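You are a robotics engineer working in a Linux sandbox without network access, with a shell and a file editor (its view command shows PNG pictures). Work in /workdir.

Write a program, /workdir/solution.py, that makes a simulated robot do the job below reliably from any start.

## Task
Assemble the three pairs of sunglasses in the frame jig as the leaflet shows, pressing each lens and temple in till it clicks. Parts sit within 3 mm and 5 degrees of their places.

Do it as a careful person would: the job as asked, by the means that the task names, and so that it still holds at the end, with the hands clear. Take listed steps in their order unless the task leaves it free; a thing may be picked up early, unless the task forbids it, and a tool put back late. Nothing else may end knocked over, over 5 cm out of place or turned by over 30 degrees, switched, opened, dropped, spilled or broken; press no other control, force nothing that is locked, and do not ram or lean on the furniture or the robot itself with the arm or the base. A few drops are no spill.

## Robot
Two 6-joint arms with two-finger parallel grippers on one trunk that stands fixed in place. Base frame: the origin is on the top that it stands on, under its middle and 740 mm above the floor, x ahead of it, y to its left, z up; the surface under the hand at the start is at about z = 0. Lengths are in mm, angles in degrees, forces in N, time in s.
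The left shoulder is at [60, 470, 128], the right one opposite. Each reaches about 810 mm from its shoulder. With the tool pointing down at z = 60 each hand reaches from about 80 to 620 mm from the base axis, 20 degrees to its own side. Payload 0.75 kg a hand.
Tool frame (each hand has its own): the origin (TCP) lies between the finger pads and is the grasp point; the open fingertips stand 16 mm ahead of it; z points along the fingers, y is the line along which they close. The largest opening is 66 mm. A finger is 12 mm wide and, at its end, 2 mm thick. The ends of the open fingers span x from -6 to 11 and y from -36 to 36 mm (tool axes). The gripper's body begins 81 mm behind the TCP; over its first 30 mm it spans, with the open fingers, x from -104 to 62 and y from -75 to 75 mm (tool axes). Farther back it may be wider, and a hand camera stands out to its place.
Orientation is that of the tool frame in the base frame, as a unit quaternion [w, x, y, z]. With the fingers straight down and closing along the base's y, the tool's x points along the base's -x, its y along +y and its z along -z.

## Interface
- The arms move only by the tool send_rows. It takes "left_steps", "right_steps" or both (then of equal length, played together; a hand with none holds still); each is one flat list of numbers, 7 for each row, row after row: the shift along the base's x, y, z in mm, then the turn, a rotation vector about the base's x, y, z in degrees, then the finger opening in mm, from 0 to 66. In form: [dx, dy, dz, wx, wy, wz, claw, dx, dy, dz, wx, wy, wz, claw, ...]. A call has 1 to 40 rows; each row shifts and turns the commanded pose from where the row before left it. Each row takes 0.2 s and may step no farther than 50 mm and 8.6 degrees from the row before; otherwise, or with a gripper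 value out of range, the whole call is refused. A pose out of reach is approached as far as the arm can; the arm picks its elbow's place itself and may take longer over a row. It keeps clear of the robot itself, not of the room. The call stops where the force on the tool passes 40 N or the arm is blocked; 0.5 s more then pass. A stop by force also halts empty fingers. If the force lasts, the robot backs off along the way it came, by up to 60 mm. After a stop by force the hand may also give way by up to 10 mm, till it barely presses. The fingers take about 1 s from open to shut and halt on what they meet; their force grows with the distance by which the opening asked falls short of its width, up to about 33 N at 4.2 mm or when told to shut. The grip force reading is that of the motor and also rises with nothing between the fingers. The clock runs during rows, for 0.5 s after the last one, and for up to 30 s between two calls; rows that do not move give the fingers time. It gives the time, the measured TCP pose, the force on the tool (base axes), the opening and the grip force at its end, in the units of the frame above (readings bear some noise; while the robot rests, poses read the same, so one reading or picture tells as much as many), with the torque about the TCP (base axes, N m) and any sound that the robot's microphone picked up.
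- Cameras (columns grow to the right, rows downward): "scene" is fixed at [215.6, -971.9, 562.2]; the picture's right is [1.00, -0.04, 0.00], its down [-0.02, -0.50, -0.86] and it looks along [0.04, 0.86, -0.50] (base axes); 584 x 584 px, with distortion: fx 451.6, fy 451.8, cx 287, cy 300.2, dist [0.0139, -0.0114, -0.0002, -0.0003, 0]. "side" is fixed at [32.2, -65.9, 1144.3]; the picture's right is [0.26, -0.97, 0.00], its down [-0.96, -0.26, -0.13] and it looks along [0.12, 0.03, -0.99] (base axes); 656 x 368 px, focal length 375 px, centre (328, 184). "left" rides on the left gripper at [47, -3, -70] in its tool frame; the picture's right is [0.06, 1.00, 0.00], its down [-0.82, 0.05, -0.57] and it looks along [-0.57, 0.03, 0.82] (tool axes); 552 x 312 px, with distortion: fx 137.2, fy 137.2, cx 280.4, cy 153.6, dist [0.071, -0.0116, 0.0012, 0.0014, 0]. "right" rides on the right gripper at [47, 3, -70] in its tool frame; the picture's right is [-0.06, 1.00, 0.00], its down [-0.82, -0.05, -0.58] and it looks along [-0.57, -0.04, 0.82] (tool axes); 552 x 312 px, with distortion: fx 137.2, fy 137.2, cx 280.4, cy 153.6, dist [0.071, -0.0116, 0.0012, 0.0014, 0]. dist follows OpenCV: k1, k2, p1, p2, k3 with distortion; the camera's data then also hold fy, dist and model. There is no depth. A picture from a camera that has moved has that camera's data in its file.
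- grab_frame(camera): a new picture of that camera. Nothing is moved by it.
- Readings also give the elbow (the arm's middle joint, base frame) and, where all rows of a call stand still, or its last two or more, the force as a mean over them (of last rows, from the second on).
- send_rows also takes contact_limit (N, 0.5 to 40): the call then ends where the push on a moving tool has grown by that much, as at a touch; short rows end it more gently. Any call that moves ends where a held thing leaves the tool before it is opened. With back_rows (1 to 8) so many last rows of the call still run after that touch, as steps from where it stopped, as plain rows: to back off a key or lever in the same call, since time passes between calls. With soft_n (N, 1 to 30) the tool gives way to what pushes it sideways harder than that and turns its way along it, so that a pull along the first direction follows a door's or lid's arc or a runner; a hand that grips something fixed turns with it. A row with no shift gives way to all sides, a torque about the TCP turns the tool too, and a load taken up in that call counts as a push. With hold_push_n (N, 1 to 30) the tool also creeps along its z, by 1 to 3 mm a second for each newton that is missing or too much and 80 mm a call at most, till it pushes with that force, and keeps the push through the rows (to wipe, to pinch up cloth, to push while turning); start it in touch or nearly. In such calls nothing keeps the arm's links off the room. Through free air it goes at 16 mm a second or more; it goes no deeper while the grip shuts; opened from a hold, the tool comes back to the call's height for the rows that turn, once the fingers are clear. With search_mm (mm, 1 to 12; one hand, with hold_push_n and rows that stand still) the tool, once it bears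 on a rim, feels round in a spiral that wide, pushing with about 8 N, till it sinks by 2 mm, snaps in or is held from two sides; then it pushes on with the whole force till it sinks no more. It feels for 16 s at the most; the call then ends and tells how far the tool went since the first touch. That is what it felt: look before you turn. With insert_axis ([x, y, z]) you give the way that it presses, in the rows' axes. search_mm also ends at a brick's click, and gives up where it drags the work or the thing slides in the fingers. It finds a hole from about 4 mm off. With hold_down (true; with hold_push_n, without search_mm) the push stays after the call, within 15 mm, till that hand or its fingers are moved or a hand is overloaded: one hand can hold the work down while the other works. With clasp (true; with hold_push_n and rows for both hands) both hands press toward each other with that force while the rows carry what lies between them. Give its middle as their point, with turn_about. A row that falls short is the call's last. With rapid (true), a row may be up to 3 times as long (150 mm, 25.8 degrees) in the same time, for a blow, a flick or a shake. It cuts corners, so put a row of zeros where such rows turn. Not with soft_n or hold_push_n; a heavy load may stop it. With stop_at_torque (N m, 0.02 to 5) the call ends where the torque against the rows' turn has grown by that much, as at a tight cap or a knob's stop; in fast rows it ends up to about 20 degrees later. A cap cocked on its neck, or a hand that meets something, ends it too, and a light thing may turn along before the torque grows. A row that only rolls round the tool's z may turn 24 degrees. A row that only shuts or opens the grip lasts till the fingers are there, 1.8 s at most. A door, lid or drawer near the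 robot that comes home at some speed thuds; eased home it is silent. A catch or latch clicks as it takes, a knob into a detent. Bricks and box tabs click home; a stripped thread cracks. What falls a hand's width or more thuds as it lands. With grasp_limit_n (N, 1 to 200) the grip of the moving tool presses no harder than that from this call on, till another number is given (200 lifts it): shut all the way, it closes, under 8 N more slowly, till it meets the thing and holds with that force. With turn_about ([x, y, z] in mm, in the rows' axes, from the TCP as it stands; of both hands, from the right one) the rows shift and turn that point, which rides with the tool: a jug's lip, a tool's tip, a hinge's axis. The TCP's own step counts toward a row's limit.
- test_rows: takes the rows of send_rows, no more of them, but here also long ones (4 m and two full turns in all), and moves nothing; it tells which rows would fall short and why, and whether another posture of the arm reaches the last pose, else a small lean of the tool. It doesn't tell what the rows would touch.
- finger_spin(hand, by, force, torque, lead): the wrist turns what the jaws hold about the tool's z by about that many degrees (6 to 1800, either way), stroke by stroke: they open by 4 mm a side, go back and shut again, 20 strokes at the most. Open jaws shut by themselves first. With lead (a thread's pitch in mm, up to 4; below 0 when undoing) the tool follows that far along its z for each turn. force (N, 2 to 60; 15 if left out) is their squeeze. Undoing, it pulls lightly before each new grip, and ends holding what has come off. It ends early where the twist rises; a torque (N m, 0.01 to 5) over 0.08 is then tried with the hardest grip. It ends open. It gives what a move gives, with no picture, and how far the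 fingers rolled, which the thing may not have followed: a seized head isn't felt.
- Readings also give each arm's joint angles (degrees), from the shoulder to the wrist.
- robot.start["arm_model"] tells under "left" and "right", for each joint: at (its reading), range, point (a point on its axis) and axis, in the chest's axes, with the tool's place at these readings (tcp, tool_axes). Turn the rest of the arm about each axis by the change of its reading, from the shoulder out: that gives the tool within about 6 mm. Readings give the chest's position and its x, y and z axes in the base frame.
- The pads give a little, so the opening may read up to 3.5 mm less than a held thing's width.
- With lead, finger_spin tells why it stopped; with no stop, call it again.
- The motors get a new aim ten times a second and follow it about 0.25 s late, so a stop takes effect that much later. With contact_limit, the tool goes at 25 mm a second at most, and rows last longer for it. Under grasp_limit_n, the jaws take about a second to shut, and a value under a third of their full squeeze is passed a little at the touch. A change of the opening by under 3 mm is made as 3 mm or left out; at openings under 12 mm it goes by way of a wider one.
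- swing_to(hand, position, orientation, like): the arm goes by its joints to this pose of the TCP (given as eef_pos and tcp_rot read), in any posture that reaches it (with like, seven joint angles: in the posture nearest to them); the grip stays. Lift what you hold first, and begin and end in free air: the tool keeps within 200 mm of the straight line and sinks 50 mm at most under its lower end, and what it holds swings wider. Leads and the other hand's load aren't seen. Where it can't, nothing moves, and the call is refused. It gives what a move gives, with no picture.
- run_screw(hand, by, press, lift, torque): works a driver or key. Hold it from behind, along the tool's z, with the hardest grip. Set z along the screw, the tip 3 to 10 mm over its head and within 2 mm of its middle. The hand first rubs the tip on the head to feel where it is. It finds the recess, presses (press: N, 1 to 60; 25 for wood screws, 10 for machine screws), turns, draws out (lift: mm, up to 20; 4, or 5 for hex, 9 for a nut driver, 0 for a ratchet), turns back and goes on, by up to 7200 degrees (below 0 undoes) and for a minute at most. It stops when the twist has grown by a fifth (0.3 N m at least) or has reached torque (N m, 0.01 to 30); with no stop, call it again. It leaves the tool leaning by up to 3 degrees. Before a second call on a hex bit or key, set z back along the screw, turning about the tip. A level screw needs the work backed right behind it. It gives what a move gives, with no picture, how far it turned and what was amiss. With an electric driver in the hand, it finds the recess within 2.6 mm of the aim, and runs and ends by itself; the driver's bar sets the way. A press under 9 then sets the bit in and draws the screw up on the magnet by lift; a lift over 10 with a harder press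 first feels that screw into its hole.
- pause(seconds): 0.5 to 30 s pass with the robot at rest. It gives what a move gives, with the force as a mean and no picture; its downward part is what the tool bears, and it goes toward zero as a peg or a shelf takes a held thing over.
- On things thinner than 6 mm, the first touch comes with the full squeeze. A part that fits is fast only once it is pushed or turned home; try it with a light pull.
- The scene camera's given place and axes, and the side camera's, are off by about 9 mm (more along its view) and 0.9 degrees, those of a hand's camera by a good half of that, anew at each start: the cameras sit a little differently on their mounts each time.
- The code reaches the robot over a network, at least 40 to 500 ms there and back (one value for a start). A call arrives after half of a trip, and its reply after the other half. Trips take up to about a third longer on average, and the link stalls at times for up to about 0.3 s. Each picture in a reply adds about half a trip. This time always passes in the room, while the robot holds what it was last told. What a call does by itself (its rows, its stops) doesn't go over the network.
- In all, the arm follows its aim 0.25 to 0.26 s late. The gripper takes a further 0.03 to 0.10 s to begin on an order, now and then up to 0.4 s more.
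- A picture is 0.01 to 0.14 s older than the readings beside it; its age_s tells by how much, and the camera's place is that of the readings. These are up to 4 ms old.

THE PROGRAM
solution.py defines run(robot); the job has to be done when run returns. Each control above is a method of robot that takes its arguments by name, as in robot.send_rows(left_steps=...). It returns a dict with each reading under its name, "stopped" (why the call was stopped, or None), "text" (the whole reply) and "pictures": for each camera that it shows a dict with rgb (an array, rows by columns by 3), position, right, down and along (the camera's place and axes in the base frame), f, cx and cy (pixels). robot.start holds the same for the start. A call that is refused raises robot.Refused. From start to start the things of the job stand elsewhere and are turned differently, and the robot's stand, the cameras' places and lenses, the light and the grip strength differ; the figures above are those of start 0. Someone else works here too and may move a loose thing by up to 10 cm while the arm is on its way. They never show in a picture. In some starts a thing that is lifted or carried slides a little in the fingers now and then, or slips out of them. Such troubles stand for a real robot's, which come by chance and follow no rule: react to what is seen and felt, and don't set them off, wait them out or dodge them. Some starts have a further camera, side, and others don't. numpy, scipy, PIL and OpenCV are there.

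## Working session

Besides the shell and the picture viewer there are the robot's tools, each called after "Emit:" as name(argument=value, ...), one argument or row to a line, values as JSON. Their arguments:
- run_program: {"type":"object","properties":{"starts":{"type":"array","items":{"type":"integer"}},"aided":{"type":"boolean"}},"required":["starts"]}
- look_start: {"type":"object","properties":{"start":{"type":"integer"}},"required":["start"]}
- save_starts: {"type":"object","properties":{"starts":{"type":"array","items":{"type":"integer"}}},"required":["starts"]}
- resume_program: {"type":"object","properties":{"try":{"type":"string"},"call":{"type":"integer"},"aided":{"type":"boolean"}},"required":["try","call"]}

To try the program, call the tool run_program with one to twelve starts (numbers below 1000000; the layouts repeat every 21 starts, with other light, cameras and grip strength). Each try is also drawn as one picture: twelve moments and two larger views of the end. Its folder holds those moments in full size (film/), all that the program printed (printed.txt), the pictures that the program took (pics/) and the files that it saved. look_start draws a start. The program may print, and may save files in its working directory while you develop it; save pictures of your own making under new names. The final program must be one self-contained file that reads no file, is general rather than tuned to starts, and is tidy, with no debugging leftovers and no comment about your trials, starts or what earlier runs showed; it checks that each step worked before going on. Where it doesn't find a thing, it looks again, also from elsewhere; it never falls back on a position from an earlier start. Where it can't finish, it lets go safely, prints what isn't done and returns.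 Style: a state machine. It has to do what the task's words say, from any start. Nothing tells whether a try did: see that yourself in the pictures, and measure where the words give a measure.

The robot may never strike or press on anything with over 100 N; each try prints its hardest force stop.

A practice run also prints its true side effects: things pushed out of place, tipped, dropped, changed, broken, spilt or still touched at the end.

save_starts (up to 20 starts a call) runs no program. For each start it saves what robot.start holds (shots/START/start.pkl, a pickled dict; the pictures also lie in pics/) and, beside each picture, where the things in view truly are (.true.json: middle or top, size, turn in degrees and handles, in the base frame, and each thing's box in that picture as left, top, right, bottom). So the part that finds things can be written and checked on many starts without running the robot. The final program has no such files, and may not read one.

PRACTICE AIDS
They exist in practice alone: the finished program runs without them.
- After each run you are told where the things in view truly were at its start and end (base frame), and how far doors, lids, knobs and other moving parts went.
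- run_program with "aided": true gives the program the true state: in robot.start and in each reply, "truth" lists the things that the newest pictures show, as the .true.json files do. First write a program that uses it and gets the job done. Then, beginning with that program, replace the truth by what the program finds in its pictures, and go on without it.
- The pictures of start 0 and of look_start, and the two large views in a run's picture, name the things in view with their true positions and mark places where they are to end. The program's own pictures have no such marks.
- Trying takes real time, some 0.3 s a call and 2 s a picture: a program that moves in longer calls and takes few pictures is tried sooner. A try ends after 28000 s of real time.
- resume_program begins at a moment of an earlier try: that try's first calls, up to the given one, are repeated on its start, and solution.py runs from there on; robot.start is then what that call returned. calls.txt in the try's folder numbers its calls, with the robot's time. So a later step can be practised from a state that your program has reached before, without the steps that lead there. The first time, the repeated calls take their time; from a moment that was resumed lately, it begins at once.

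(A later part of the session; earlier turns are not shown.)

```bash
cd /workdir && cat src/j_job*
```

```text
# ---------------------------------------------------------------- the job, as a state machine

PLACES = ([("front", colour, 0) for colour in STATIONS]
          + [(kind, colour, side) for kind in ("lens", "temple") for side in (1, -1) for colour in STATIONS])
FRAME_REDNESS = {"red": 1.7, "brown": 0.98, "black": 0.57}
REDNESS = {"front": FRAME_REDNESS, "temple": FRAME_REDNESS, "lens": {"red": 0.52, "brown": 1.15, "black": 0.1}}
SQUEEZE = {"front": 200, "lens": 12, "temple": 200}
MOST_TRIES, MOST_SETBACKS = 18, 45
PLUG_AIMS = [(-0.1, -0.4), (-0.1, -0.4), (-0.3, -0.8), (0.2, -0.7), (-0.5, -0.4), (0, 0), (-0.4, -1.1), (0.4, -0.2)]


def name(place):
    kind, colour, side = place
    return f"the {colour} pair's {['', 'left ', 'right '][side]}{kind}"


def station(colour):
    return shift(STATIONS[colour], 0, JIG_TOP)


def identify(parts, places):
    """Gives the places of one kind to the parts whose colour and hand suit them best."""
    gains = np.zeros((len(parts), len(places)))
    for (row, part), (column, (kind, colour, side)) in itertools.product(enumerate(parts), enumerate(places)):
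        misfit = abs(part.redness - REDNESS[kind][colour]) / (0.4 if kind == "lens" else 0.3 * REDNESS[kind][colour])
        gains[row, column] = (misfit < 1) * (3 - 2 * misfit + side * part.leftness + part.quality)
    owners = {}
    for row, column in zip(*linear_sum_assignment(gains.clip(0), maximize=True)):
        part, (_, colour, side) = parts[row], places[column]
        if gains[row, column] > 0:
            owners[places[column]], part.colour = part, colour
            if side == -part.side:
                part.pose = twin(part).pose
                part.set_side(side)
    return owners


class Job:
    """Each state is a method that does one step, checks it, and returns the next state."""

    def __init__(self, robot):
        self.robot, self.room = robot, Room([Arm(robot, "left"), Arm(robot, "right")])
        self.filled, self.tries = {}, dict.fromkeys(PLACES, 0)
        self.uncalibrated, self.searches, self.setbacks = list(self.room.arms), 0, []
        self.place = self.part = self.move = None

    def run(self, state):
        while state != self.finish:
            print(state.__name__.upper(), 't', self.robot.t, 'cpu', time.process_time())  # dev
            try:
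                state = state()
            except Exception as trouble:
                print('SETBACK', trouble, traceback.format_exc().split('\n')[-6:-4] if isinstance(trouble, Setback) else traceback.format_exc())  # dev
                self.setbacks.append(trouble)
                state = self.recover if len(self.setbacks) < MOST_SETBACKS + 5 else self.finish
        self.finish()

    # ------------------------------------------------------------ getting to know the workplace

    def prepare(self):
        """Raises both hands and calibrates each arm on the jig."""
        room = self.room
        for arm in room.arms:
            arm.anchor()
            if arm.pose[2, 3] < 200:
                arm.travel([arm.reach(raised(arm.pose, 200 - arm.pose[2, 3]))])
        while self.uncalibrated:
            arm = self.uncalibrated[0]
            room.park(arm.other)
            calibrate(room, arm)
            self.uncalibrated.pop(0)
            if self.uncalibrated:
                arm.other.mount = arm.mount
        return self.search

    def search(self):
        """Looks over the whole workplace, each time from other directions, for the parts that are still missing."""
        room, shots = self.room, []
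        self.searches += 1
        for arm in room.arms[::-1]:
            room.park(arm.other)
            shots += survey(room, arm, (70, 0, 35, -35)[self.searches % 4])
        print('survey', [shot.n for shot in shots])  # dev
        room.fixtures.update(find_fixtures(shots))
        shots = screened(shots, room.fixtures)
        if not room.parts and "tray" in room.fixtures:
            room.parts = [Part("lens", room.fixtures["tray"][0] @ shift(x, y, POST_TOP), int(np.sign(y))) for x, y, _ in POSTS]
            for lens in room.parts:
                lens.leftness = lens.side
        if self.place is not None and self.place[0] == "lens":
            self.gather(Part("lens", None, self.place[2], self.place[1]), 1, shots)
        for kind, count in (("front", 3), ("temple", 6), ("temple", 6)):
            self.gather(Part(kind), count - sum(part.kind == kind and part.colour != "none" for part in room.parts), shots)
        return self.choose

    def gather(self, shape, count, shots):
        """Takes note of so many more parts of a shape, as far as the pictures show them."""
        room = self.room
        if count > 0:
            shots = without_flanks(shots, room.fixtures) if shape.kind == "temple" else shots
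            found = spot(shape, without(shots, room.hiding(shape) if shape.kind == "lens" else room.parts), room.relief())
            print('   spotted', shape.kind, [(round(part.quality, 2), *part.middle.round().tolist()) for part in found[:count + 1]])  # dev
            room.parts += [part for part in found if part.quality > LIKELY[shape.kind] and overlap(part, room.parts) < 0.8][:count]

    def inspect(self):
        """Looks at a part from close by and from several sides; looks around if it is not where it was."""
        room, part = self.room, self.part
        part.looks += 1
        astray = part.kind == "lens" and abs(part.leftness) < 0.5
        arms = room.arms[::1 if part.middle[1] > (20 if part.kind == "front" else 120) else -1]
        shots = close_ups(room, arms, part.points, *{"front": (130, 3), "lens": (125, 2 + 2 * astray), "temple": (115, 4)}[part.kind])
        others, floor, before = room.hiding(part), room.relief(), part.middle
        shots, part.quality = without(screened(shots, room.fixtures), others), 0
        if part.kind == "temple":
            shots = without_flanks(shots, room.fixtures)
        if shots:
            examine(part, shots, floor)
            print('   inspect', part, [shot.n for shot in shots], part.quality, part.middle, 'moved', norm(part.middle - before))  # dev
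            if part.quality < (CERTAIN if part.kind == "temple" else SURE[part.kind]):
                area = [np.clip([middle - 170, middle + 170], *limits) for middle, limits in zip(part.middle, WORKPLACE)]
                lost = part.quality < SURE[part.kind]
                part.prefer([found for found in spot(part, shots, floor, area, 4)
                             if overlap(found, others) < 0.8 and (lost or overlap(found, [part]) > 0.3)])
            if part.quality < CERTAIN and (astray or part.kind == "temple"):
                part.prefer([examine(variant, shots, floor) for variant in variants(part)])
        if part.quality > (SURE if part.looks < 2 else LIKELY)[part.kind] and norm(part.middle - before) < 25:
            part.known, part.redness = True, redness(part, shots)
            if astray or part.kind == "temple":
                part.leftness += leftness(part, shots)
            print('   known', part.redness, part.leftness, part.face)  # dev
        elif part.quality < LIKELY[part.kind] - 0.08 or part.looks > 3:
            room.parts.remove(part)
        return self.choose

    # ------------------------------------------------------------ deciding

    def goal(self, place):
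        """Where a part is brought before it is pressed home, and the front that takes it."""
        kind, colour, side = place
        if kind == "front":
            return station(colour), None
        front = self.filled["front", colour, 0]
        return front.pose @ (shift(0, side * EYE_CENTRE, RIM_TOP) if kind == "lens" else shift(*SOCKET_MOUTH * [1, side, 1])), front

    def open_places(self):
        """The places of the leaflet's current step that are still to be filled."""
        places = [place for place in PLACES if place not in self.filled and self.tries[place] < MOST_TRIES
                  and (place[0] == "front" or ("front", place[1], 0) in self.filled)]
        return [place for place in places if place[0] == places[0][0]]

    def choose(self):
        """Picks the next thing to do."""
        snapshot(self.robot, self)  # dev
        room = self.room
        self.place, self.move = None, None
        for arm in room.arms:
            arm.clicked = False
        if len(self.setbacks) >= MOST_SETBACKS:
            return self.finish
        for place in [place for place, part in self.filled.items() if not part.known]:
            self.filled.pop(place).done = False
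        unknown = [part for part in room.loose if not part.known]
        if unknown:
            self.part = max(unknown, key=lambda part: (part.kind == "front", part.kind == "lens", part.quality))
            return self.inspect
        places = self.open_places()
        if not places:
            return self.finish
        kind = places[0][0]
        parts = [part for part in room.loose if part.kind == kind]
        for part in parts:
            part.colour = "none"
        owners = identify(parts, [place for place in PLACES if place[0] == kind and place not in self.filled])
        for place, part in owners.items():
            if kind == "front" and place in places and is_seated(part.pose, station(place[1])):
                return self.fill(place, part)
        if kind == "front":
            places.sort(key=lambda place: len(lying_over(carry(station(place[1]), front_spine()),
                                                         [part for part in room.loose if part is not owners.get(place)], 13, -FAR)))
        elif kind == "temple":
            places = ([place for place in places if place in owners and owners[place].upside_down]
                      + [place for place in places if place[2] == places[0][2]])
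        self.place = min(places, key=lambda place: self.tries[place] // 4)
        if self.place not in owners:
            self.tries[self.place] += 2
            return self.search
        self.part = owners[self.place]
        return self.plan

    def plan(self):
        """Finds a grip for the chosen part; if there is none, or others are in the way, something is set aside first."""
        room, part = self.room, self.part
        goal, front = self.goal(self.place)
        in_eye = part.kind == "lens" and not part.upside_down and norm(difference(part.pose, goal) * [1, 1, 0, 0, 0, 0.4]) < 7
        if in_eye:
            part.pose = raised(goal, -1)
        move = best_move(room, part, "turn over") if part.upside_down else best_move(room, part, "assemble", goal, front)
        move = move or best_move(room, part, "set aside")
        self.tries[self.place] += 1
        if move is None:
            part.known = False
            raise Setback(f"{name(self.place)} cannot be gripped")
        if in_eye:
            self.move = move
            return self.press
        self.move = first_move(room, move)
        print('   for', name(self.place), ':', self.move.purpose, self.move.part, self.move.part.middle, self.move.arm.side, 'cost', self.move.cost, 'open', self.move.grip.opening, self.move.grip.held[:3, 3], self.move.grip.held[:3, 2], [str(b) for b in self.move.blockers])  # dev
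        return self.pick

    def fill(self, place, part):
        self.filled[place], part.done, part.known = part, True, True
        print('DONE', name(place))  # dev
        return self.choose

    # ------------------------------------------------------------ taking and laying down

    def pick(self):
        """Looks at the part once more from right above, takes it, and lifts it."""
        room, move = self.room, self.move
        part, arm, grip = move.part, move.arm, move.grip
        room.park(arm.other)
        arm.claw = grip.opening
        room.go(arm, backed(part.pose @ grip.taking, 28))
        shots = without(screened([arm.look()], room.fixtures), room.hiding(part))
        found = fit_part(part, shots, part.pose, information(1.5, 1.5, 1, 1, 1, 1))
        print('   hover', shots[0].n, found.score, found.count, difference(found.pose, part.pose))  # dev
        if found.score < 0.5 and part.looks < 3:
            part.known = False
            raise Setback(f"a {part.kind} is no longer where it was")
        part.pose, part.known, part.looks = found.pose, False, 0
        tool = part.pose @ grip.taking
        tips, play = carry(tool, finger_skin(grip.opening)), (grip.opening - grip.width) / 6.5
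        if (tips[:, 2] - room.relief()(tips)).min() < 2.5:
            arm.descend(backed(tool, 9), PADS, play)
            arm.glide(tool, 4, np.array([0, 0, -2.5]))
        else:
            arm.lower(tool, PADS, 9, play, 4)
        print('   down', carry(arm.pose, PADS) - carry(tool, PADS), (tips[:, 2] - room.relief()(tips)).min())  # dev
        arm.shut(SQUEEZE[part.kind])
        print('   shut', arm.opening)  # dev
        edgewise = part.kind == "temple" and EMPTY < arm.opening < TEMPLE_THICKNESS
        if not edgewise and abs(arm.opening - grip.width) > (3.5 if part.kind == "lens" else 2.3):
            arm.relax()
            self.let_go(arm, max(grip.opening, arm.opening + 8))
            raise Setback(f"the fingers did not get hold of a {part.kind}")
        held = by_faces(grip.held) if edgewise else grip.held
        arm.load, arm.grip = part, held @ shift(*(inverse(tool) @ arm.pose)[:3, 3] * [1, 0, 1])
        for pose in way_up(room, arm):
            arm.glide(pose, 8)
        self.check_load(arm, False)
        if edgewise or (part.kind == "temple" and part.quality < 0.6):
            return self.set_down
        if move.purpose == "assemble":
            return {"front": self.seat, "lens": self.lay_in, "temple": self.plug_in}[part.kind]
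        if move.purpose == "turn over":
            return self.hand_over if part.kind == "temple" else self.tip_over
        return self.set_down

    def check_load(self, arm, settled=True):
        if arm.opening < EMPTY:
            raise Setback(f"a {arm.load.kind} has slipped from the fingers")
        return measure_load(self.room, arm, settled)

    @staticmethod
    def let_go(arm, opening, retreat=None):
        """Opens the fingers where they are and draws them away, upwards unless a shift of the tool is given."""
        if arm.load is not None:
            arm.load.pose, arm.load = arm.pose @ inverse(arm.grip), None
        arm.set_claw(opening, 4)
        arm.glide(backed(arm.pose, 28) if retreat is None else arm.pose @ retreat, 8)

    def set_down(self):
        """Lays the held part on a bare place of the mat."""
        room = self.room
        arm = next(arm for arm in room.arms if arm.load is not None)
        part, pose = arm.load, free_place(room, arm, resting(arm.load, arm.grip))
        print('   place', pose[:3, 3], heading(pose[:3, 2]))  # dev
        room.go(arm, raised(pose @ arm.grip, 30))
        self.check_load(arm)
        arm.glide(raised(pose @ arm.grip, 8))
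        arm.glide(pose @ arm.grip, 4, np.array([0, 0, -1.5]))
        arm.relax()
        self.let_go(arm, arm.opening + 10)
        part.pose = pose
        return self.choose

    def tip_over(self):
        """Turns a lens over by tilting it beyond upright close over the mat and letting it go."""
        room, arm = self.room, self.move.arm
        lens, pose = arm.load, free_place(room, arm, arm.grip @ ry(TIPPED) @ inverse(arm.grip))
        room.go(arm, raised(pose @ arm.grip, 30))
        arm.glide(pose @ arm.grip)
        self.let_go(arm, arm.opening + 16)
        lens.pose, lens.leftness = fallen(lens, pose, room.relief()), 0.03 * lens.side
        return self.choose

    def hand_over(self):
        """Turns a temple over by passing it, upright, to the other hand."""
        room, giver = self.room, self.move.arm
        temple, taker = giver.load, giver.other
        pose, grip = meeting(room, giver)
        print('   meeting', pose[:3, 3], heading(pose[:3, 0]))  # dev
        room.go(giver, pose @ giver.grip)
        self.check_load(giver)
        tool, taker.claw = temple.pose @ grip, 36
        room.go(taker, tool @ shift(z=-50))
        taker.look()  # dev
        taker.glide(tool)
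        taker.look()  # dev
        taker.shut(SQUEEZE["temple"])
        print('   taken', taker.opening, difference(taker.pose, tool))  # dev
        if not EMPTY < taker.opening < 9:
            self.let_go(taker, 36, shift(z=-50))
            raise Setback("the other hand did not get hold of the temple")
        taker.load, taker.grip = temple, inverse(temple.pose) @ taker.pose
        self.let_go(giver, 26, shift(z=-45))
        room.park(giver)
        return self.set_down

    # ------------------------------------------------------------ assembling

    def seat(self):
        """Lowers a front into its station; whether it sits there is seen when it is inspected next."""
        room, arm = self.room, self.move.arm
        front, goal = arm.load, station(arm.load.colour)
        room.go(arm, raised(goal @ arm.grip, 30))
        shot, = without([self.check_load(arm)], room.parts, 2)
        jig = fit(lambda at, reach: JIG.observe(shot, at, reach), np.eye(4), information(1.5, 1.5, 1.5, 0.3, 0.3, 0.3), (2, 1, 0.7))
        print('   jig', jig.score, jig.count, difference(jig.pose, np.eye(4)))  # dev
        tool, middle = jig.pose @ goal @ arm.grip, inverse(arm.grip)[:3, 3]
        arm.lower(raised(tool, 8), middle, 6, 1.2)
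        arm.glide(tool, 3, np.array([0, 0, -4.0]))
        print('   seat', difference(arm.pose @ inverse(arm.grip), jig.pose @ goal))  # dev
        arm.relax()
        self.let_go(arm, arm.opening + 10)
        front.pose = goal
        return self.choose

    def lay_in(self):
        """Lowers a lens over its eye till the fingertips touch the rim, and lets it go."""
        room, arm = self.room, self.move.arm
        lens, (goal, front) = arm.load, self.goal(self.place)
        room.go(arm, raised(goal @ arm.grip, 30))
        goal = register(room, self.check_load(arm), front) @ goal
        tool, middle = goal @ arm.grip, inverse(arm.grip)[:3, 3]
        tool = raised(tool, goal[2, 3] - carry(tool, finger_skin(arm.opening))[:, 2].min() - 1)
        arm.lower(tool, middle, 10, 0.8)
        print('   laid', difference(arm.pose @ inverse(arm.grip), goal), carry(arm.pose, finger_skin(arm.opening))[:, 2].min() - goal[2, 3])  # dev
        arm.relax()
        arm.set_claw(arm.opening + 3.3, 4)
        self.let_go(arm, arm.opening + 5)
        lens.pose, lens.known = raised(goal, -1), True
        return self.press

    def over_lens(self, point, opening):
        """Brings the hand over a point of the lens that lies in its eye; gives the tool's pose at that point."""
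        arm, lens = self.move.arm, self.move.part
        held = lens.pose @ self.move.grip.held
        tool = pinch(carry(lens.pose, point), heading(-held[:3, 0]), -np.degrees(np.arcsin(held[2, 0])), True)
        if norm(difference(arm.pose, tool)[:3]) > 50:
            self.room.park(arm.other)
            self.room.go(arm, raised(tool, 30))
        arm.set_claw(opening, 5)
        return tool

    def press(self):
        """Presses the middle of a lens with the shut fingers till it clicks."""
        arm, lens = self.move.arm, self.move.part
        arm.look()  # dev
        tool = self.over_lens((-1, 0, LENS_THICKNESS), 0)
        for most in (24, 32):
            arm.descend(raised(tool, 6), PADS, 2.5)
            arm.glide(raised(tool, -2), 3, np.zeros(3))
            for force in arm.pressing(4, most):
                print('   F', force, carry(arm.pose, PADS) - carry(tool, PADS), arm.reply[arm.side + '_force'], arm.clicked)  # dev
                if not arm.clicked and carry(arm.pose, PADS)[2] < carry(tool, PADS)[2] - 4.5:
                    lens.known, lens.leftness = False, 0.0
                    raise Setback("a lens has missed its eye")
            if arm.clicked:
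                return self.withdraw
            arm.relax()
            arm.glide(raised(arm.pose, 30), 8)
            arm.look()  # dev
        return self.withdraw if arm.clicked else self.take_out

    def take_out(self):
        """Takes a lens that will not click, because it lies askew, off the rim again."""
        arm, lens = self.move.arm, self.move.part
        tool = self.over_lens((-1.2, -3 * lens.side, 1), LENS_WIDTH + 8)
        lens.known, lens.leftness = False, 0.0
        arm.descend(raised(tool, 9), PADS, 1.2)
        print('   sunk', arm.sink(PADS, carry(tool, PADS) - [0, 0, 1]))  # dev
        arm.look()  # dev
        arm.shut(SQUEEZE["lens"] / 2)
        arm.look()  # dev
        print('   shut', arm.opening)  # dev
        if abs(arm.opening - LENS_WIDTH) > 4:
            self.let_go(arm, max(arm.opening + 8, LENS_WIDTH + 8))
            raise Setback("a lens does not click")
        arm.load, arm.grip = lens, inverse(raised(lens.pose, 1)) @ arm.pose
        arm.glide(raised(arm.pose, 30), 8)
        self.check_load(arm, False)
        return self.set_down

    def plug_in(self):
        """Steers a temple's plug into its socket under both cameras' eyes and pushes it till it clicks."""
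        room, arm = self.room, self.move.arm
        temple, (socket, front) = arm.load, self.goal(self.place)
        room.go(arm, raised(socket @ arm.grip, 30))
        self.check_load(arm)
        arm.other.claw = OPEN
        mouth, watch = socket, watch_point(room, arm.other, socket)
        if watch is not None:
            room.go(arm.other, watch)
        for aside in PLUG_AIMS:
            tip = inverse(arm.grip)[:3, 3]
            arm.descend(raised(mouth @ arm.grip, 12), tip)
            arm.sink(tip, mouth[:3, 3] + [0, 0, 7])
            mouth = measure_plug(room, arm, front, watch is not None) @ socket
            print('   leftness', temple.leftness)  # dev
            if watch is not None and temple.leftness * temple.side < 0:
                raise Setback("the temple belongs to the other side")
            if self.find_socket(arm, mouth, mouth[:3, 3] + [*aside, 0]) and self.push_home(arm, mouth):
                return self.withdraw
            arm.glide(raised(arm.pose, 9), 3)
            arm.glide(raised(mouth @ arm.grip, 28))
            self.check_load(arm)
        raise Setback("the temple did not click")

    @staticmethod
    def find_socket(arm, mouth, aim):
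        """Brings the plug to an aim in the socket's mouth and starts it in; tells whether it got there."""
        tip, miss = inverse(arm.grip)[:3, 3], difference(mouth, arm.load.pose)
        print('   over', miss)  # dev
        if norm(miss[:2]) > 2.5 or norm(miss[3:5]) > 2.5 or abs(miss[5]) > 4:
            return False
        miss = arm.sink(tip, aim + [0, 0, 1.2])
        print('   mouth', miss)  # dev
        if norm(miss[:2]) > 0.8:
            return False
        for _ in range(3):
            miss = aim - carry(arm.pose, tip)
            if miss[2] < 2:
                arm.inch(tip, np.r_[miss[:2] * (miss[2] < -0.3), -1.5], (1, 1, 0.6), False)
                print('   in', carry(arm.pose, tip) - mouth[:3, 3])  # dev
        return True

    @staticmethod
    def push_home(arm, mouth):
        """Pushes lightly till the plug has sunk in, and only then hard; tells whether it clicked."""
        def is_in():
            return 2 < mouth[2, 3] - (arm.pose @ inverse(arm.grip))[2, 3] < PLUG_LENGTH + 2.5

        for _ in range(3):
            for force in arm.pressing(3):
                print('   F', force, difference(arm.pose @ inverse(arm.grip), mouth), arm.reply[arm.side + '_force'], arm.opening, arm.clicked)  # dev
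                if force >= 6 and not is_in():
                    break
            if arm.clicked:
                break
            arm.relax()
            if not is_in():
                break
        return arm.clicked

    def withdraw(self):
        """Takes the hand off a lens or a temple that has clicked."""
        arm, part, (goal, front) = self.move.arm, self.move.part, self.goal(self.place)
        arm.relax()
        if part.kind == "temple":
            self.let_go(arm, 20, shift(z=-40))
            part.pose = raised(goal, -PLUG_LENGTH)
        else:
            arm.glide(raised(arm.pose, 30), 8)
            part.pose = raised(goal, LENS_SEAT - RIM_TOP)
            front.model = Model(front.model.pieces + [carry(inverse(front.pose) @ part.pose, part.model.pieces[0])])
        return self.fill(self.place, part)

    # ------------------------------------------------------------ setbacks and the end

    def recover(self):
        """Gets clear, notes what has been dropped, and lays down what is still held."""
        if self.uncalibrated:
            return self.prepare
        if self.move is not None and self.move.arm.clicked and self.move.purpose == "assemble" and self.move.part.kind != "front":
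            return self.withdraw
        room = self.room
        for arm in room.arms:
            arm.set_claw(arm.claw)
            if arm.load is not None and arm.opening < EMPTY:
                part, arm.load = arm.load, None
                part.pose, part.leftness = fallen(part, arm.pose @ inverse(arm.grip), room.relief()), np.clip(part.leftness, -0.04, 0.04)
            if room.gauge(arm)(arm.body(arm.q)).min() < 10:
                arm.glide(raised(arm.pose, 20), 8)
        holders = [arm for arm in room.arms if arm.load is not None]
        if holders:
            room.park(holders[0].other)
            return self.set_down
        return self.choose if self.searches else self.search

    def finish(self):
        """Lets go of what could not be laid down, takes the hands away, and tells what is not done."""
        for arm in self.room.arms:
            try:
                if arm.load is not None:
                    below = self.room.gauge(arm)(arm.body(arm.q)).min()
                    while below > 3:
                        arm.glide(raised(arm.pose, -below))
                        below = self.room.gauge(arm)(arm.body(arm.q)).min()
                    self.let_go(arm, arm.opening + 10)
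                self.room.park(arm)
            except Exception as trouble:
                print(f"The {arm.side} hand could not be taken away: {trouble}.")
        missing = [name(place) for place in PLACES if place not in self.filled]
        print("Not done: " + ", ".join(missing) + "." if missing else "All three pairs are assembled.")
        if self.setbacks:
            print("Setbacks on the way: " + "; ".join(map(str, self.setbacks)) + ".")


def is_seated(pose, goal):
    miss = difference(pose, goal)
    print('   seated?', miss) if norm(miss[:2]) < 10 else None  # dev
    return norm(miss[:2]) < 2.5 and miss[2] < 1.8 and norm(miss[3:]) < 2.5


def fallen(part, pose, floor):
    """A guess at where a part lies that has fallen from a pose."""
    middle = carry(pose, part.spine).mean(0)
    rest = rz(heading(pose[:3, 2])) @ lying(part.side, WORKING_FACE) if part.kind == "temple" else rz(heading(pose[:3, 0]))
    return shift(*middle[:2], floor(middle)) @ rest


def run(robot):
    job = Job(robot)
    job.run(job.prepare)
```

```bash
cd /workdir && cat src/d_arm* src/h_handling*
```

```text
# ---------------------------------------------------------------- an arm

class Setback(Exception):
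    """A step did not go as planned and has to be tried anew."""


FRICTION_BAND = np.array([0.18, 0.6, 0.4, 0.2, 0.2, 0.2])
IDLE_BAND, LOAD_FRICTION = np.array([0.16, 0.46, 0.33, 0.14, 0.21, 0.17]), np.array([0, 0.5, 0.3, 0.3, 0, 0])
CREEP = np.array([0.17, 0.03, 0.1, 0.2, 0.2, 0.2])
JOINT_STIFFNESS = np.array([43.0, 265.0, 227.0, 78.0, 37.0, 10.4])
WEIGHT_SHARES, SAG = np.array([0.27, 0.465, 0.265]), np.array([0, 0.19, 0.11, 0.47, 0.25, 0])
STEP_NOISE = np.array([0.04, 0.06, 0.06, 0.15, 0.07, 0.15])
OPEN, EMPTY, MID_REACH = 66.0, 1.5, 350.0


def sagging(q):
    """How far the arm's own weight turns each joint."""
    heights = [WEIGHT_SHARES @ np.array(links(np.zeros(3), q + step))[:, 2, 3] for step in np.r_[[np.zeros(6)], 0.01 * np.eye(6)]]
    return SAG * (heights[0] - heights[1:]) / 0.01


class Friction:
    """Running estimate of how the joints follow their aims.

    A joint only creeps until its aim lies beyond a lead plus or minus a band; both grow with the weight
    that it bears. Whenever the tool is told to turn, it also takes up a small unknown twist, which stays
    as long as it is only shifted.
    """

    def __init__(self):
        self.state, self.sag = np.r_[np.zeros(6), IDLE_BAND, 0, 0, 0], np.zeros(6)
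        self.spread = np.diag(np.r_[0.25 * FRICTION_BAND, 0.25 * FRICTION_BAND, 0, 0, 0] ** 2)

    def band(self, sag):
        return self.state[6:12] + LOAD_FRICTION * np.abs(sag)

    def aim(self, q, way=0):
        """The aims that bring the joints to rest at q, each turning its way."""
        sag = sagging(q)
        return q + self.state[:6] - sag + way * self.band(sag)

    def disturb(self, drift, twist=0.0):
        if twist:
            self.state[12:] = self.spread[12:] = self.spread[:, 12:] = 0
        self.spread += np.diag(np.r_[drift * FRICTION_BAND * [0.3, 1, 1, 1, 1, 0.3], 0.3 * drift * FRICTION_BAND, [twist] * 3] ** 2)

    def pull(self, gaps, twisting):
        return gaps + twisting @ self.state[12:] - self.state[:6] + self.sag

    def response(self, gaps, twisting):
        """How far the joints will move; twisting tells how a twist of the tool changes their aims."""
        pull, band = self.pull(gaps, twisting), self.band(self.sag)
        return pull - (1 - CREEP) * np.clip(pull, -band, band)

    def slack(self, gaps, twisting):
        """How far the aims could grow before the joints move."""
        return np.maximum(self.band(self.sag) - self.pull(gaps, twisting), 0)

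    def learn(self, gaps, twisting, moved, noise):
        pull, band = self.pull(gaps, twisting), self.band(self.sag)
        way = np.where(np.abs(moved) > CREEP * band + 1.5 * noise, np.sign(moved), np.sign(pull) * (np.abs(pull) > band))
        share = np.where(way == 0, CREEP, 1)
        rows = np.c_[-np.diag(share), -np.diag(way * (1 - CREEP)), share[:, None] * twisting]
        gain = self.spread @ rows.T @ np.linalg.inv(rows @ self.spread @ rows.T + np.diag(noise**2))
        self.state += gain @ (moved - share * pull + way * (1 - CREEP) * band)
        self.state[6:12] = np.clip(self.state[6:12], 0.3 * IDLE_BAND, 3 * IDLE_BAND)
        self.spread -= gain @ rows @ self.spread


class Arm:
    """One arm with its camera. Poses are true ones in the jig's frame, joints are as they are read."""

    def __init__(self, robot, side):
        self.robot, self.side, self.sign = robot, side, 1 if side == "left" else -1
        start = robot.start
        self.shoulder = np.add(start["chest position"], start["arm_model"][side]["point"][1])
        self.mount, self.offsets, self.friction = shift(-MID_REACH), np.zeros(6), Friction()
        self.claw, self.load, self.grip, self.other, self.clicked = OPEN, None, np.eye(4), None, False
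        self.note(start)
        self.command, self.adrift = self.read_pose, True
        self.view = Shot(start["pictures"][side])
        self.read_camera = self.camera = inverse(self.read_pose) @ self.view.pose

    def note(self, reply):
        w, x, y, z = reply[self.side + "_tcp_rot"]
        self.read_pose = frame(Rotation.from_quat([x, y, z, w]).as_matrix(), reply[self.side + "_eef_pos"])
        q = backward(self.shoulder, self.read_pose)
        angles = np.delete(reply[self.side + "_joint angles"], 2) * np.where([1, 0, 0, 1, 0, 1], -self.sign, 1)
        slopes = jacobian(self.shoulder, q)
        self.q = q + np.linalg.solve(slopes.T @ slopes + 0.7 * np.eye(6), 0.7 * np.clip(angles - q, -0.5, 0.5))
        self.opening, self.reply, self.friction.sag = reply[self.side + "_grip_width"], reply, sagging(self.q)

    def hear(self, reply):
        self.note(reply)
        self.other.note(reply)
        self.clicked |= any(sound in str(reply.get("heard")) for sound in ("snap", "click"))

    def place(self, q):
        return self.mount @ forward(self.shoulder, q + self.offsets)

    @property
    def pose(self):
        return self.place(self.q)

    @property
    def aim(self):
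        return backward(self.shoulder, self.command)

    def joints(self, pose):
        """Joints for a pose; None where it is out of reach."""
        q = backward(self.shoulder, inverse(self.mount) @ pose)
        if q is None or (q - self.offsets < JOINT_LOW).any() or (q - self.offsets > JOINT_HIGH).any():
            return None
        return q - self.offsets

    def reach(self, pose):
        """Joints for a pose or, where that is just too far, for one a little nearer."""
        inward = unit(carry(self.mount, self.shoulder) - carry(pose, (0, 0, -HAND)))
        for way in np.arange(0, 12, 0.25):
            q = self.joints(shift(*way * inward) @ pose)
            if q is not None:
                return q
        raise Setback(f"the {self.side} arm cannot reach that far")

    def bulk(self, q):
        """Points on the hand's body and the forearm."""
        elbow, _, tool = links(self.shoulder, q + self.offsets)
        return carry(self.mount, np.r_[carry(tool, HAND_SKIN), carry(elbow @ ry(q[2] - 90), FOREARM_SKIN)])

    def body(self, q):
        """Points on the forearm, the hand, its fingers and its load."""
        points = finger_skin(self.claw if self.load is None else self.opening)
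        if self.load is not None:
            points = np.r_[points, carry(inverse(self.grip), self.load.spine)]
        return np.r_[self.bulk(q), carry(self.place(q), points)]

    def anchor(self):
        """Gives the arm an absolute goal where it is, so that its commanded pose is known exactly."""
        goal = forward(self.shoulder, self.friction.aim(self.q))
        x, y, z, w = Rotation.from_matrix(goal[:3, :3]).as_quat().tolist()
        try:
            self.hear(self.robot.swing_to(hand=self.side, position=goal[:3, 3].tolist(), orientation=[w, x, y, z],
                                          like=self.reply[self.side + "_joint angles"]))
            self.command, self.adrift = self.read_pose if self.reply["stopped"] else goal, False
        except self.robot.Refused:
            pass

    def send(self, commands, **options):
        """Sends one row for each commanded pose; tells whether all of them ran."""
        for first in range(0, len(commands), 40):
            poses = [self.command, *commands[first:first + 40]]
            rows = [float(v) for a, b in zip(poses, poses[1:]) for v in (*difference(b, a), self.claw)]
            self.hear(self.robot.send_rows(**{self.side + "_steps": rows}, **options))
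            if self.reply["stopped"] or "out of reach" in self.reply["text"]:
                self.command, self.adrift = self.read_pose, True
                return False
            self.command = poses[-1]
        return True

    def play(self, aims, **options):
        return self.send([forward(self.shoulder, aim) for aim in aims], **options)

    def paced(self, aims, length=45.0, angle=8.2):
        """The aims with as many between them as the limits of a row ask for."""
        rows, last = [], self.aim
        for aim in aims:
            ways = [forward(self.shoulder, q) for q in np.linspace(last, aim, 9)]
            longest = np.max([(norm(step[:3]) / length, norm(step[3:]) / angle)
                              for step in map(difference, ways[1:], ways)])
            rows += list(np.linspace(last, aim, int(8 * longest) + 2)[1:])
            last = aim
        return rows

    def drive(self, aims, length=45.0):
        self.friction.disturb(0.06, 0.25)
        if not self.play(self.paced(aims, length)):
            raise Setback(f"the {self.side} arm was stopped on its way")

    def travel(self, waypoints):
        """A quick move by the joints through free air."""
        before = [self.q, *waypoints][-2]
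        way = np.sign(waypoints[-1] - before) * (np.abs(waypoints[-1] - before) > FRICTION_BAND)
        aims = [self.friction.aim(q) for q in waypoints[:-1]] + [self.friction.aim(waypoints[-1], way)]
        self.drive(np.repeat(aims, 2, axis=0), 45.0 if self.load is None else 32.0)
        self.friction.disturb(0.15)
        self.learn_from(before, 0.35 * FRICTION_BAND + 0.1)

    def learn_from(self, before, noise):
        twisting = np.linalg.inv(jacobian(self.shoulder, self.q))[:, 3:]
        self.friction.learn(self.aim - before, twisting, self.q - before, noise)

    def line(self, goal, pace):
        """Joints along the straight way to a pose, and the way each joint turns there."""
        poses = between(self.pose, goal, steps_needed(self.pose, goal, pace, pace / 2))
        path = np.array([self.q] + [self.reach(pose) for pose in poses])
        return path, np.clip(np.diff(path, axis=0) * len(poses) / 0.04, -1, 1)

    def glide(self, goal, pace=6.0, force=None):
        """A straight move in which each joint's aim leads it by its friction, ending in a push if one is given."""
        path, ways = self.line(goal, pace)
        aims = list(map(self.friction.aim, path, [ways[0], *ways]))
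        if force is not None:
            aims += list(aims[-1] + np.linspace(0, 1, 2 + int(norm(force) / 3))[1:, None] * self.strain(force))
        self.drive(aims + aims[-1:])
        if force is None and not self.adrift:
            self.learn_from(path[0], 0.2 * FRICTION_BAND + 0.06)

    def descend(self, goal, point, tolerance=1.5):
        """Glides down to a pose, if need be anew, till a point on the tool is near its place and the shoulder leads."""
        if self.adrift:
            self.anchor()
        for again in (True, True, True, False):
            shoulder = self.q[1]
            self.glide(goal)
            miss = carry(goal, point) - carry(self.pose, point)
            print('   descend', miss, difference(goal, self.pose)[3:], self.q[1] - shoulder)  # dev
            if not again or (norm(miss * [1, 1, 0.35]) < tolerance and self.q[1] > shoulder + 0.08):
                return
            self.glide(raised(goal, 16))

    def strain(self, force):
        """The turn of the joints' aims with which the fingertips exert a force."""
        slopes = jacobian(self.shoulder, self.q)
        levers = slopes[:3] + np.radians(np.cross(slopes[3:].T, FINGERTIP * self.read_pose[:3, 2])).T
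        return np.degrees(np.degrees(levers.T @ (force @ self.mount[:3, :3])) / 1000 / JOINT_STIFFNESS)

    def pressing(self, step, most=32):
        """Presses down harder and harder till a click is heard, yielding each force."""
        base = self.friction.aim(self.q, self.line(raised(self.pose, -1), 6)[1][-1])
        for force in range(step, most + 1, step):
            if self.clicked or not self.play(self.paced([base + self.strain(np.array([0, 0, -force]))] * 3)):
                return
            yield force

    def relax(self):
        """Puts each aim in the middle of its joint's band, so that the arm neither presses nor creeps."""
        self.drive([self.friction.aim(self.q)])

    def inch(self, point, miss, weights=(1, 1, 0.3), free=True):
        """One small shift of the command, chosen so that a point on the tool makes up for a miss.

        The shoulder is kept bearing on its friction, so that the tool can go on sinking evenly.
        """
        aiming = np.linalg.inv(jacobian(self.shoulder, self.aim))
        slopes = np.array([carry(self.place(self.q + 0.01 * step), point) for step in np.eye(6)]).T
        slopes = 100 * (slopes - carry(self.pose, point)[:, None])
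        before, gaps, random = self.q, self.aim - self.q, np.random.default_rng(0)
        best = np.zeros(3)
        for spread in (10, 4, 1.5, 0.5, 0.15):
            shifts = np.r_[[best], best + random.normal(0, spread, (2000, 3))]
            ahead = gaps + shifts @ aiming[:, :3].T
            moves, slack = self.friction.response(ahead, aiming[:, 3:]), self.friction.slack(ahead, aiming[:, 3:])
            cost = norm(np.c_[(moves @ slopes.T - miss) * weights, 0.05 * shifts, 0.12 * moves * norm(slopes.T), 6 * slack[:, 1]])
            best = shifts[np.where(norm(shifts) > 1.1, cost, np.inf).argmin()]
        if not self.send([shift(*best) @ self.command] * 2):
            raise Setback(f"the {self.side} arm was stopped on its way")
        if free:
            self.friction.disturb(0.04)
            self.friction.learn(self.aim - before, aiming[:, 3:], self.q - before, STEP_NOISE)

    def sink(self, point, goal, patience=2):
        """Lowers a point on the tool in small steps, steering it over a goal, till it is there or bears on something."""
        miss, stalls = goal - carry(self.pose, point), 0
        for _ in range(16):
            if miss[2] > -0.5 or norm(miss[:2]) > 3 or stalls == patience:
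                break
            self.inch(point, np.maximum(miss, [-np.inf, -np.inf, min(-1.2, miss[2] / 3)]), free=miss[2] < -2.5)
            before, miss = miss, goal - carry(self.pose, point)
            stalls += -2.5 < miss[2] < before[2] + 0.3
        return miss

    def lower(self, goal, point, height, tolerance, patience=2):
        """Brings a point on the tool down to its place at a pose, from some height on in small steps."""
        for _ in range(4):
            self.descend(raised(goal, height), point)
            miss = self.sink(point, carry(goal, point), patience)
            print('   sunk', miss)  # dev
            if norm(miss[:2]) < tolerance:
                return
            self.glide(raised(goal, height + 16))
        raise Setback(f"the {self.side} arm cannot be steered finely enough")

    def set_claw(self, claw, rows=3, **options):
        """Opens or shuts the fingers while the arm stands still."""
        self.claw = min(claw, OPEN)
        self.send([self.command] * rows, **options)

    def shut(self, squeeze):
        self.set_claw(0, 10, grasp_limit_n=squeeze)

    def look(self):
        """A picture with the fingers masked out."""
        shot = Shot(self.robot.grab_frame(camera=self.side)["pictures"][self.side])
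        shot.q, shot.opening, shot.tool = self.q, self.opening, self.pose
        shot.pose = shot.tool @ self.camera
        shot.free &= 1 - shot.cover(fingers(self.opening), shot.tool, 2)
        return shot

    def foresee(self, tool):
        """The camera as it would stand with the tool in a pose, and what its fingers would leave free."""
        shot = copy.copy(self.view)
        shot.pose = tool @ self.camera
        shot.free = self.view.free & 1 - shot.cover(fingers(self.claw if self.load is None else self.opening), tool, 2)
        return shot

    def viewpoint(self, target, distance, yaw, tilt=0.0, lean=0.0):
        """Tool pose from which the camera has a clear sight of a point."""
        return shift(*target) @ rz(yaw) @ DOWN @ ry(-tilt) @ rx(lean) @ shift(*[0.1 * distance, 0, -distance] - self.camera[:3, 3])
# ---------------------------------------------------------------- looking closely

def survey(room, arm, swing):
    """Pictures of the arm's side of the workplace from above."""
    shots, arm.claw = [], OPEN
    for k, y in enumerate((40, 180, 320) if arm.sign > 0 else (-80, -210, -340, -470)):
        for x in (-110, 110)[::(-1) ** k]:
            q = first_reached(arm, [arm.viewpoint((x, y, 0), 280, -arm.sign * (90 - swing), tilt) for tilt in range(0, 50, 10)])
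            if q is not None:
                room.go(arm, q)
                shots.append(arm.look())
    return shots


def sights(room, arm, points, distance, count):
    """Joints for some free views of points, from directions well apart."""
    middle, floor, gauge = points.mean(0), room.relief(), room.gauge(arm)
    along = heading(np.linalg.svd((points - middle)[:, :2], full_matrices=False)[2][0])
    camera, options = arm.foresee(np.eye(4)), []
    for yaw, tilt, farther in itertools.product((90, 60, 120, -90, -60, -120), (-25, 0, 20, 38, 52), (1, 1.35, 1.8)):
        tool = arm.viewpoint(middle, distance * farther, along + yaw, tilt)
        q = arm.joints(tool)
        if q is None:
            continue
        camera.pose = tool @ arm.camera
        rays = points + np.linspace(0.12, 0.9, 10)[:, None, None] * (camera.pose[:3, 3] - points)
        shown = np.mean(camera.shows(points) & (rays[..., 2] > floor(rays)).all(0))
        if shown > 0.5 and gauge(arm.body(q)).min() > 16:
            options.append((q, unit(camera.pose[:3, 3] - middle), 3 * shown - 2 * farther))
    chosen = []
    while options and len(chosen) < count:
        last = chosen[-1][0] if chosen else arm.q
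        worth = [value - effort(last, q) / 300 + 2 * min([norm(way - other[1]) for other in chosen] + [0.8 if chosen else 0.5 * way[2]])
                 for q, way, value in options]
        chosen.append(options.pop(int(np.argmax(worth))))
    return [q for q, _, _ in chosen]


def close_ups(room, arms, points, distance, count):
    """Pictures of some points by the first arm that has several views of them."""
    for arm in arms:
        room.park(arm.other)
        arm.claw, shots = OPEN, []
        for q in sights(room, arm, points, distance, count):
            room.go(arm, q)
            shots.append(arm.look())
        if len(shots) > 1:
            break
    return shots


def held_within(tool, pose, spreads):
    """Prior for the pose of a held part, from its spreads about the pads in the tool's axes."""
    axes, lever = tool[:3, :3], pose[:3, 3] - carry(tool, PADS)
    steps = np.block([[axes, np.radians(np.cross(axes.T, lever)).T], [np.zeros((3, 3)), axes]]) * spreads
    return np.linalg.inv(steps @ steps.T)


def measure_load(room, arm, settled):
    """Measures how a part sits between the fingers. Once settled, it is taken to have slid only if that shows clearly."""
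    shot, part = arm.look(), arm.load
    shots, pose = without([shot], [other for other in room.parts if other is not part]), shot.tool @ inverse(arm.grip)
    found = fit_part(part, shots, pose, held_within(shot.tool, pose, [2, 0.6, 2, 2, 4, 2]), (6, 4, 2, 1, 0.7))
    still = fit_part(part, shots, pose, held_within(shot.tool, pose, [0.2, 0.1, 0.2, 0.2, 0.4, 0.2]), (1.5, 1, 0.7))
    print('   in hand', shot.n, found.score, still.score, found.count, arm.opening, difference(inverse(shot.tool) @ found.pose, inverse(arm.grip)))  # dev
    part.quality = max(found.score, still.score)
    if still.score > found.score - 0.1 * (settled or part.kind == "lens"):
        found = still
    arm.grip, part.pose = inverse(found.pose) @ shot.tool, found.pose
    return shot


def register(room, shot, front):
    """The small step from the jig's frame to that of the arm that took a picture of a seated front."""
    shot, = without([shot], [part for part in room.parts if part.kind == "temple" or not part.done], 2)
    shot.free &= 1 - shot.cover(SEATS, np.eye(4), 1)
    found = fit_part(front, [shot], front.pose, information(1.5, 1.5, 1.2, 0.3, 0.3, 0.3))
    print('   front', shot.n, found.score, found.count, difference(found.pose, front.pose))  # dev
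    if found.score < 0.5:
        front.known, front.looks = False, 0
        raise Setback("the front is not seen in its seat")
    return found.pose @ inverse(front.pose)


def measure_plug(room, arm, front, watched):
    """Measures how the arm holds a temple, with both cameras if it is watched; gives the step to the arm's frame."""
    temple, shots = arm.load, [arm.look()]
    temple.pose = arm.pose @ inverse(arm.grip)
    step = register(room, shots[0], front)
    if watched:
        shot = arm.other.look()
        shot.free &= 1 - shot.cover(fingers(arm.opening), arm.pose, 3)
        shot.pose = step @ inverse(register(room, shot, front)) @ shot.pose
        shots.append(shot)
    stem = Model(temple.model.pieces[2:])
    found = fit(lambda at, reach: [group for shot in shots for group in stem.observe(shot, at, reach)],
                temple.pose, held_within(arm.pose, temple.pose, [1.5, 0.6, 1.5, 1, 2.5, 1]), (4, 2.5, 1.5, 1, 0.7))
    print('   plug', found.score, found.count, difference(found.pose, temple.pose), inverse(found.pose)[:3, :3] @ (shots[-1].pose[:3, 3] - found.pose[:3, 3]))  # dev
    if found.score < 0.75:
        raise Setback("a temple does not sit in the fingers as it should")
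    arm.grip, temple.pose = inverse(found.pose) @ arm.pose, found.pose
    temple.leftness += 3 * leftness(temple, shots[1:])
    return step
```

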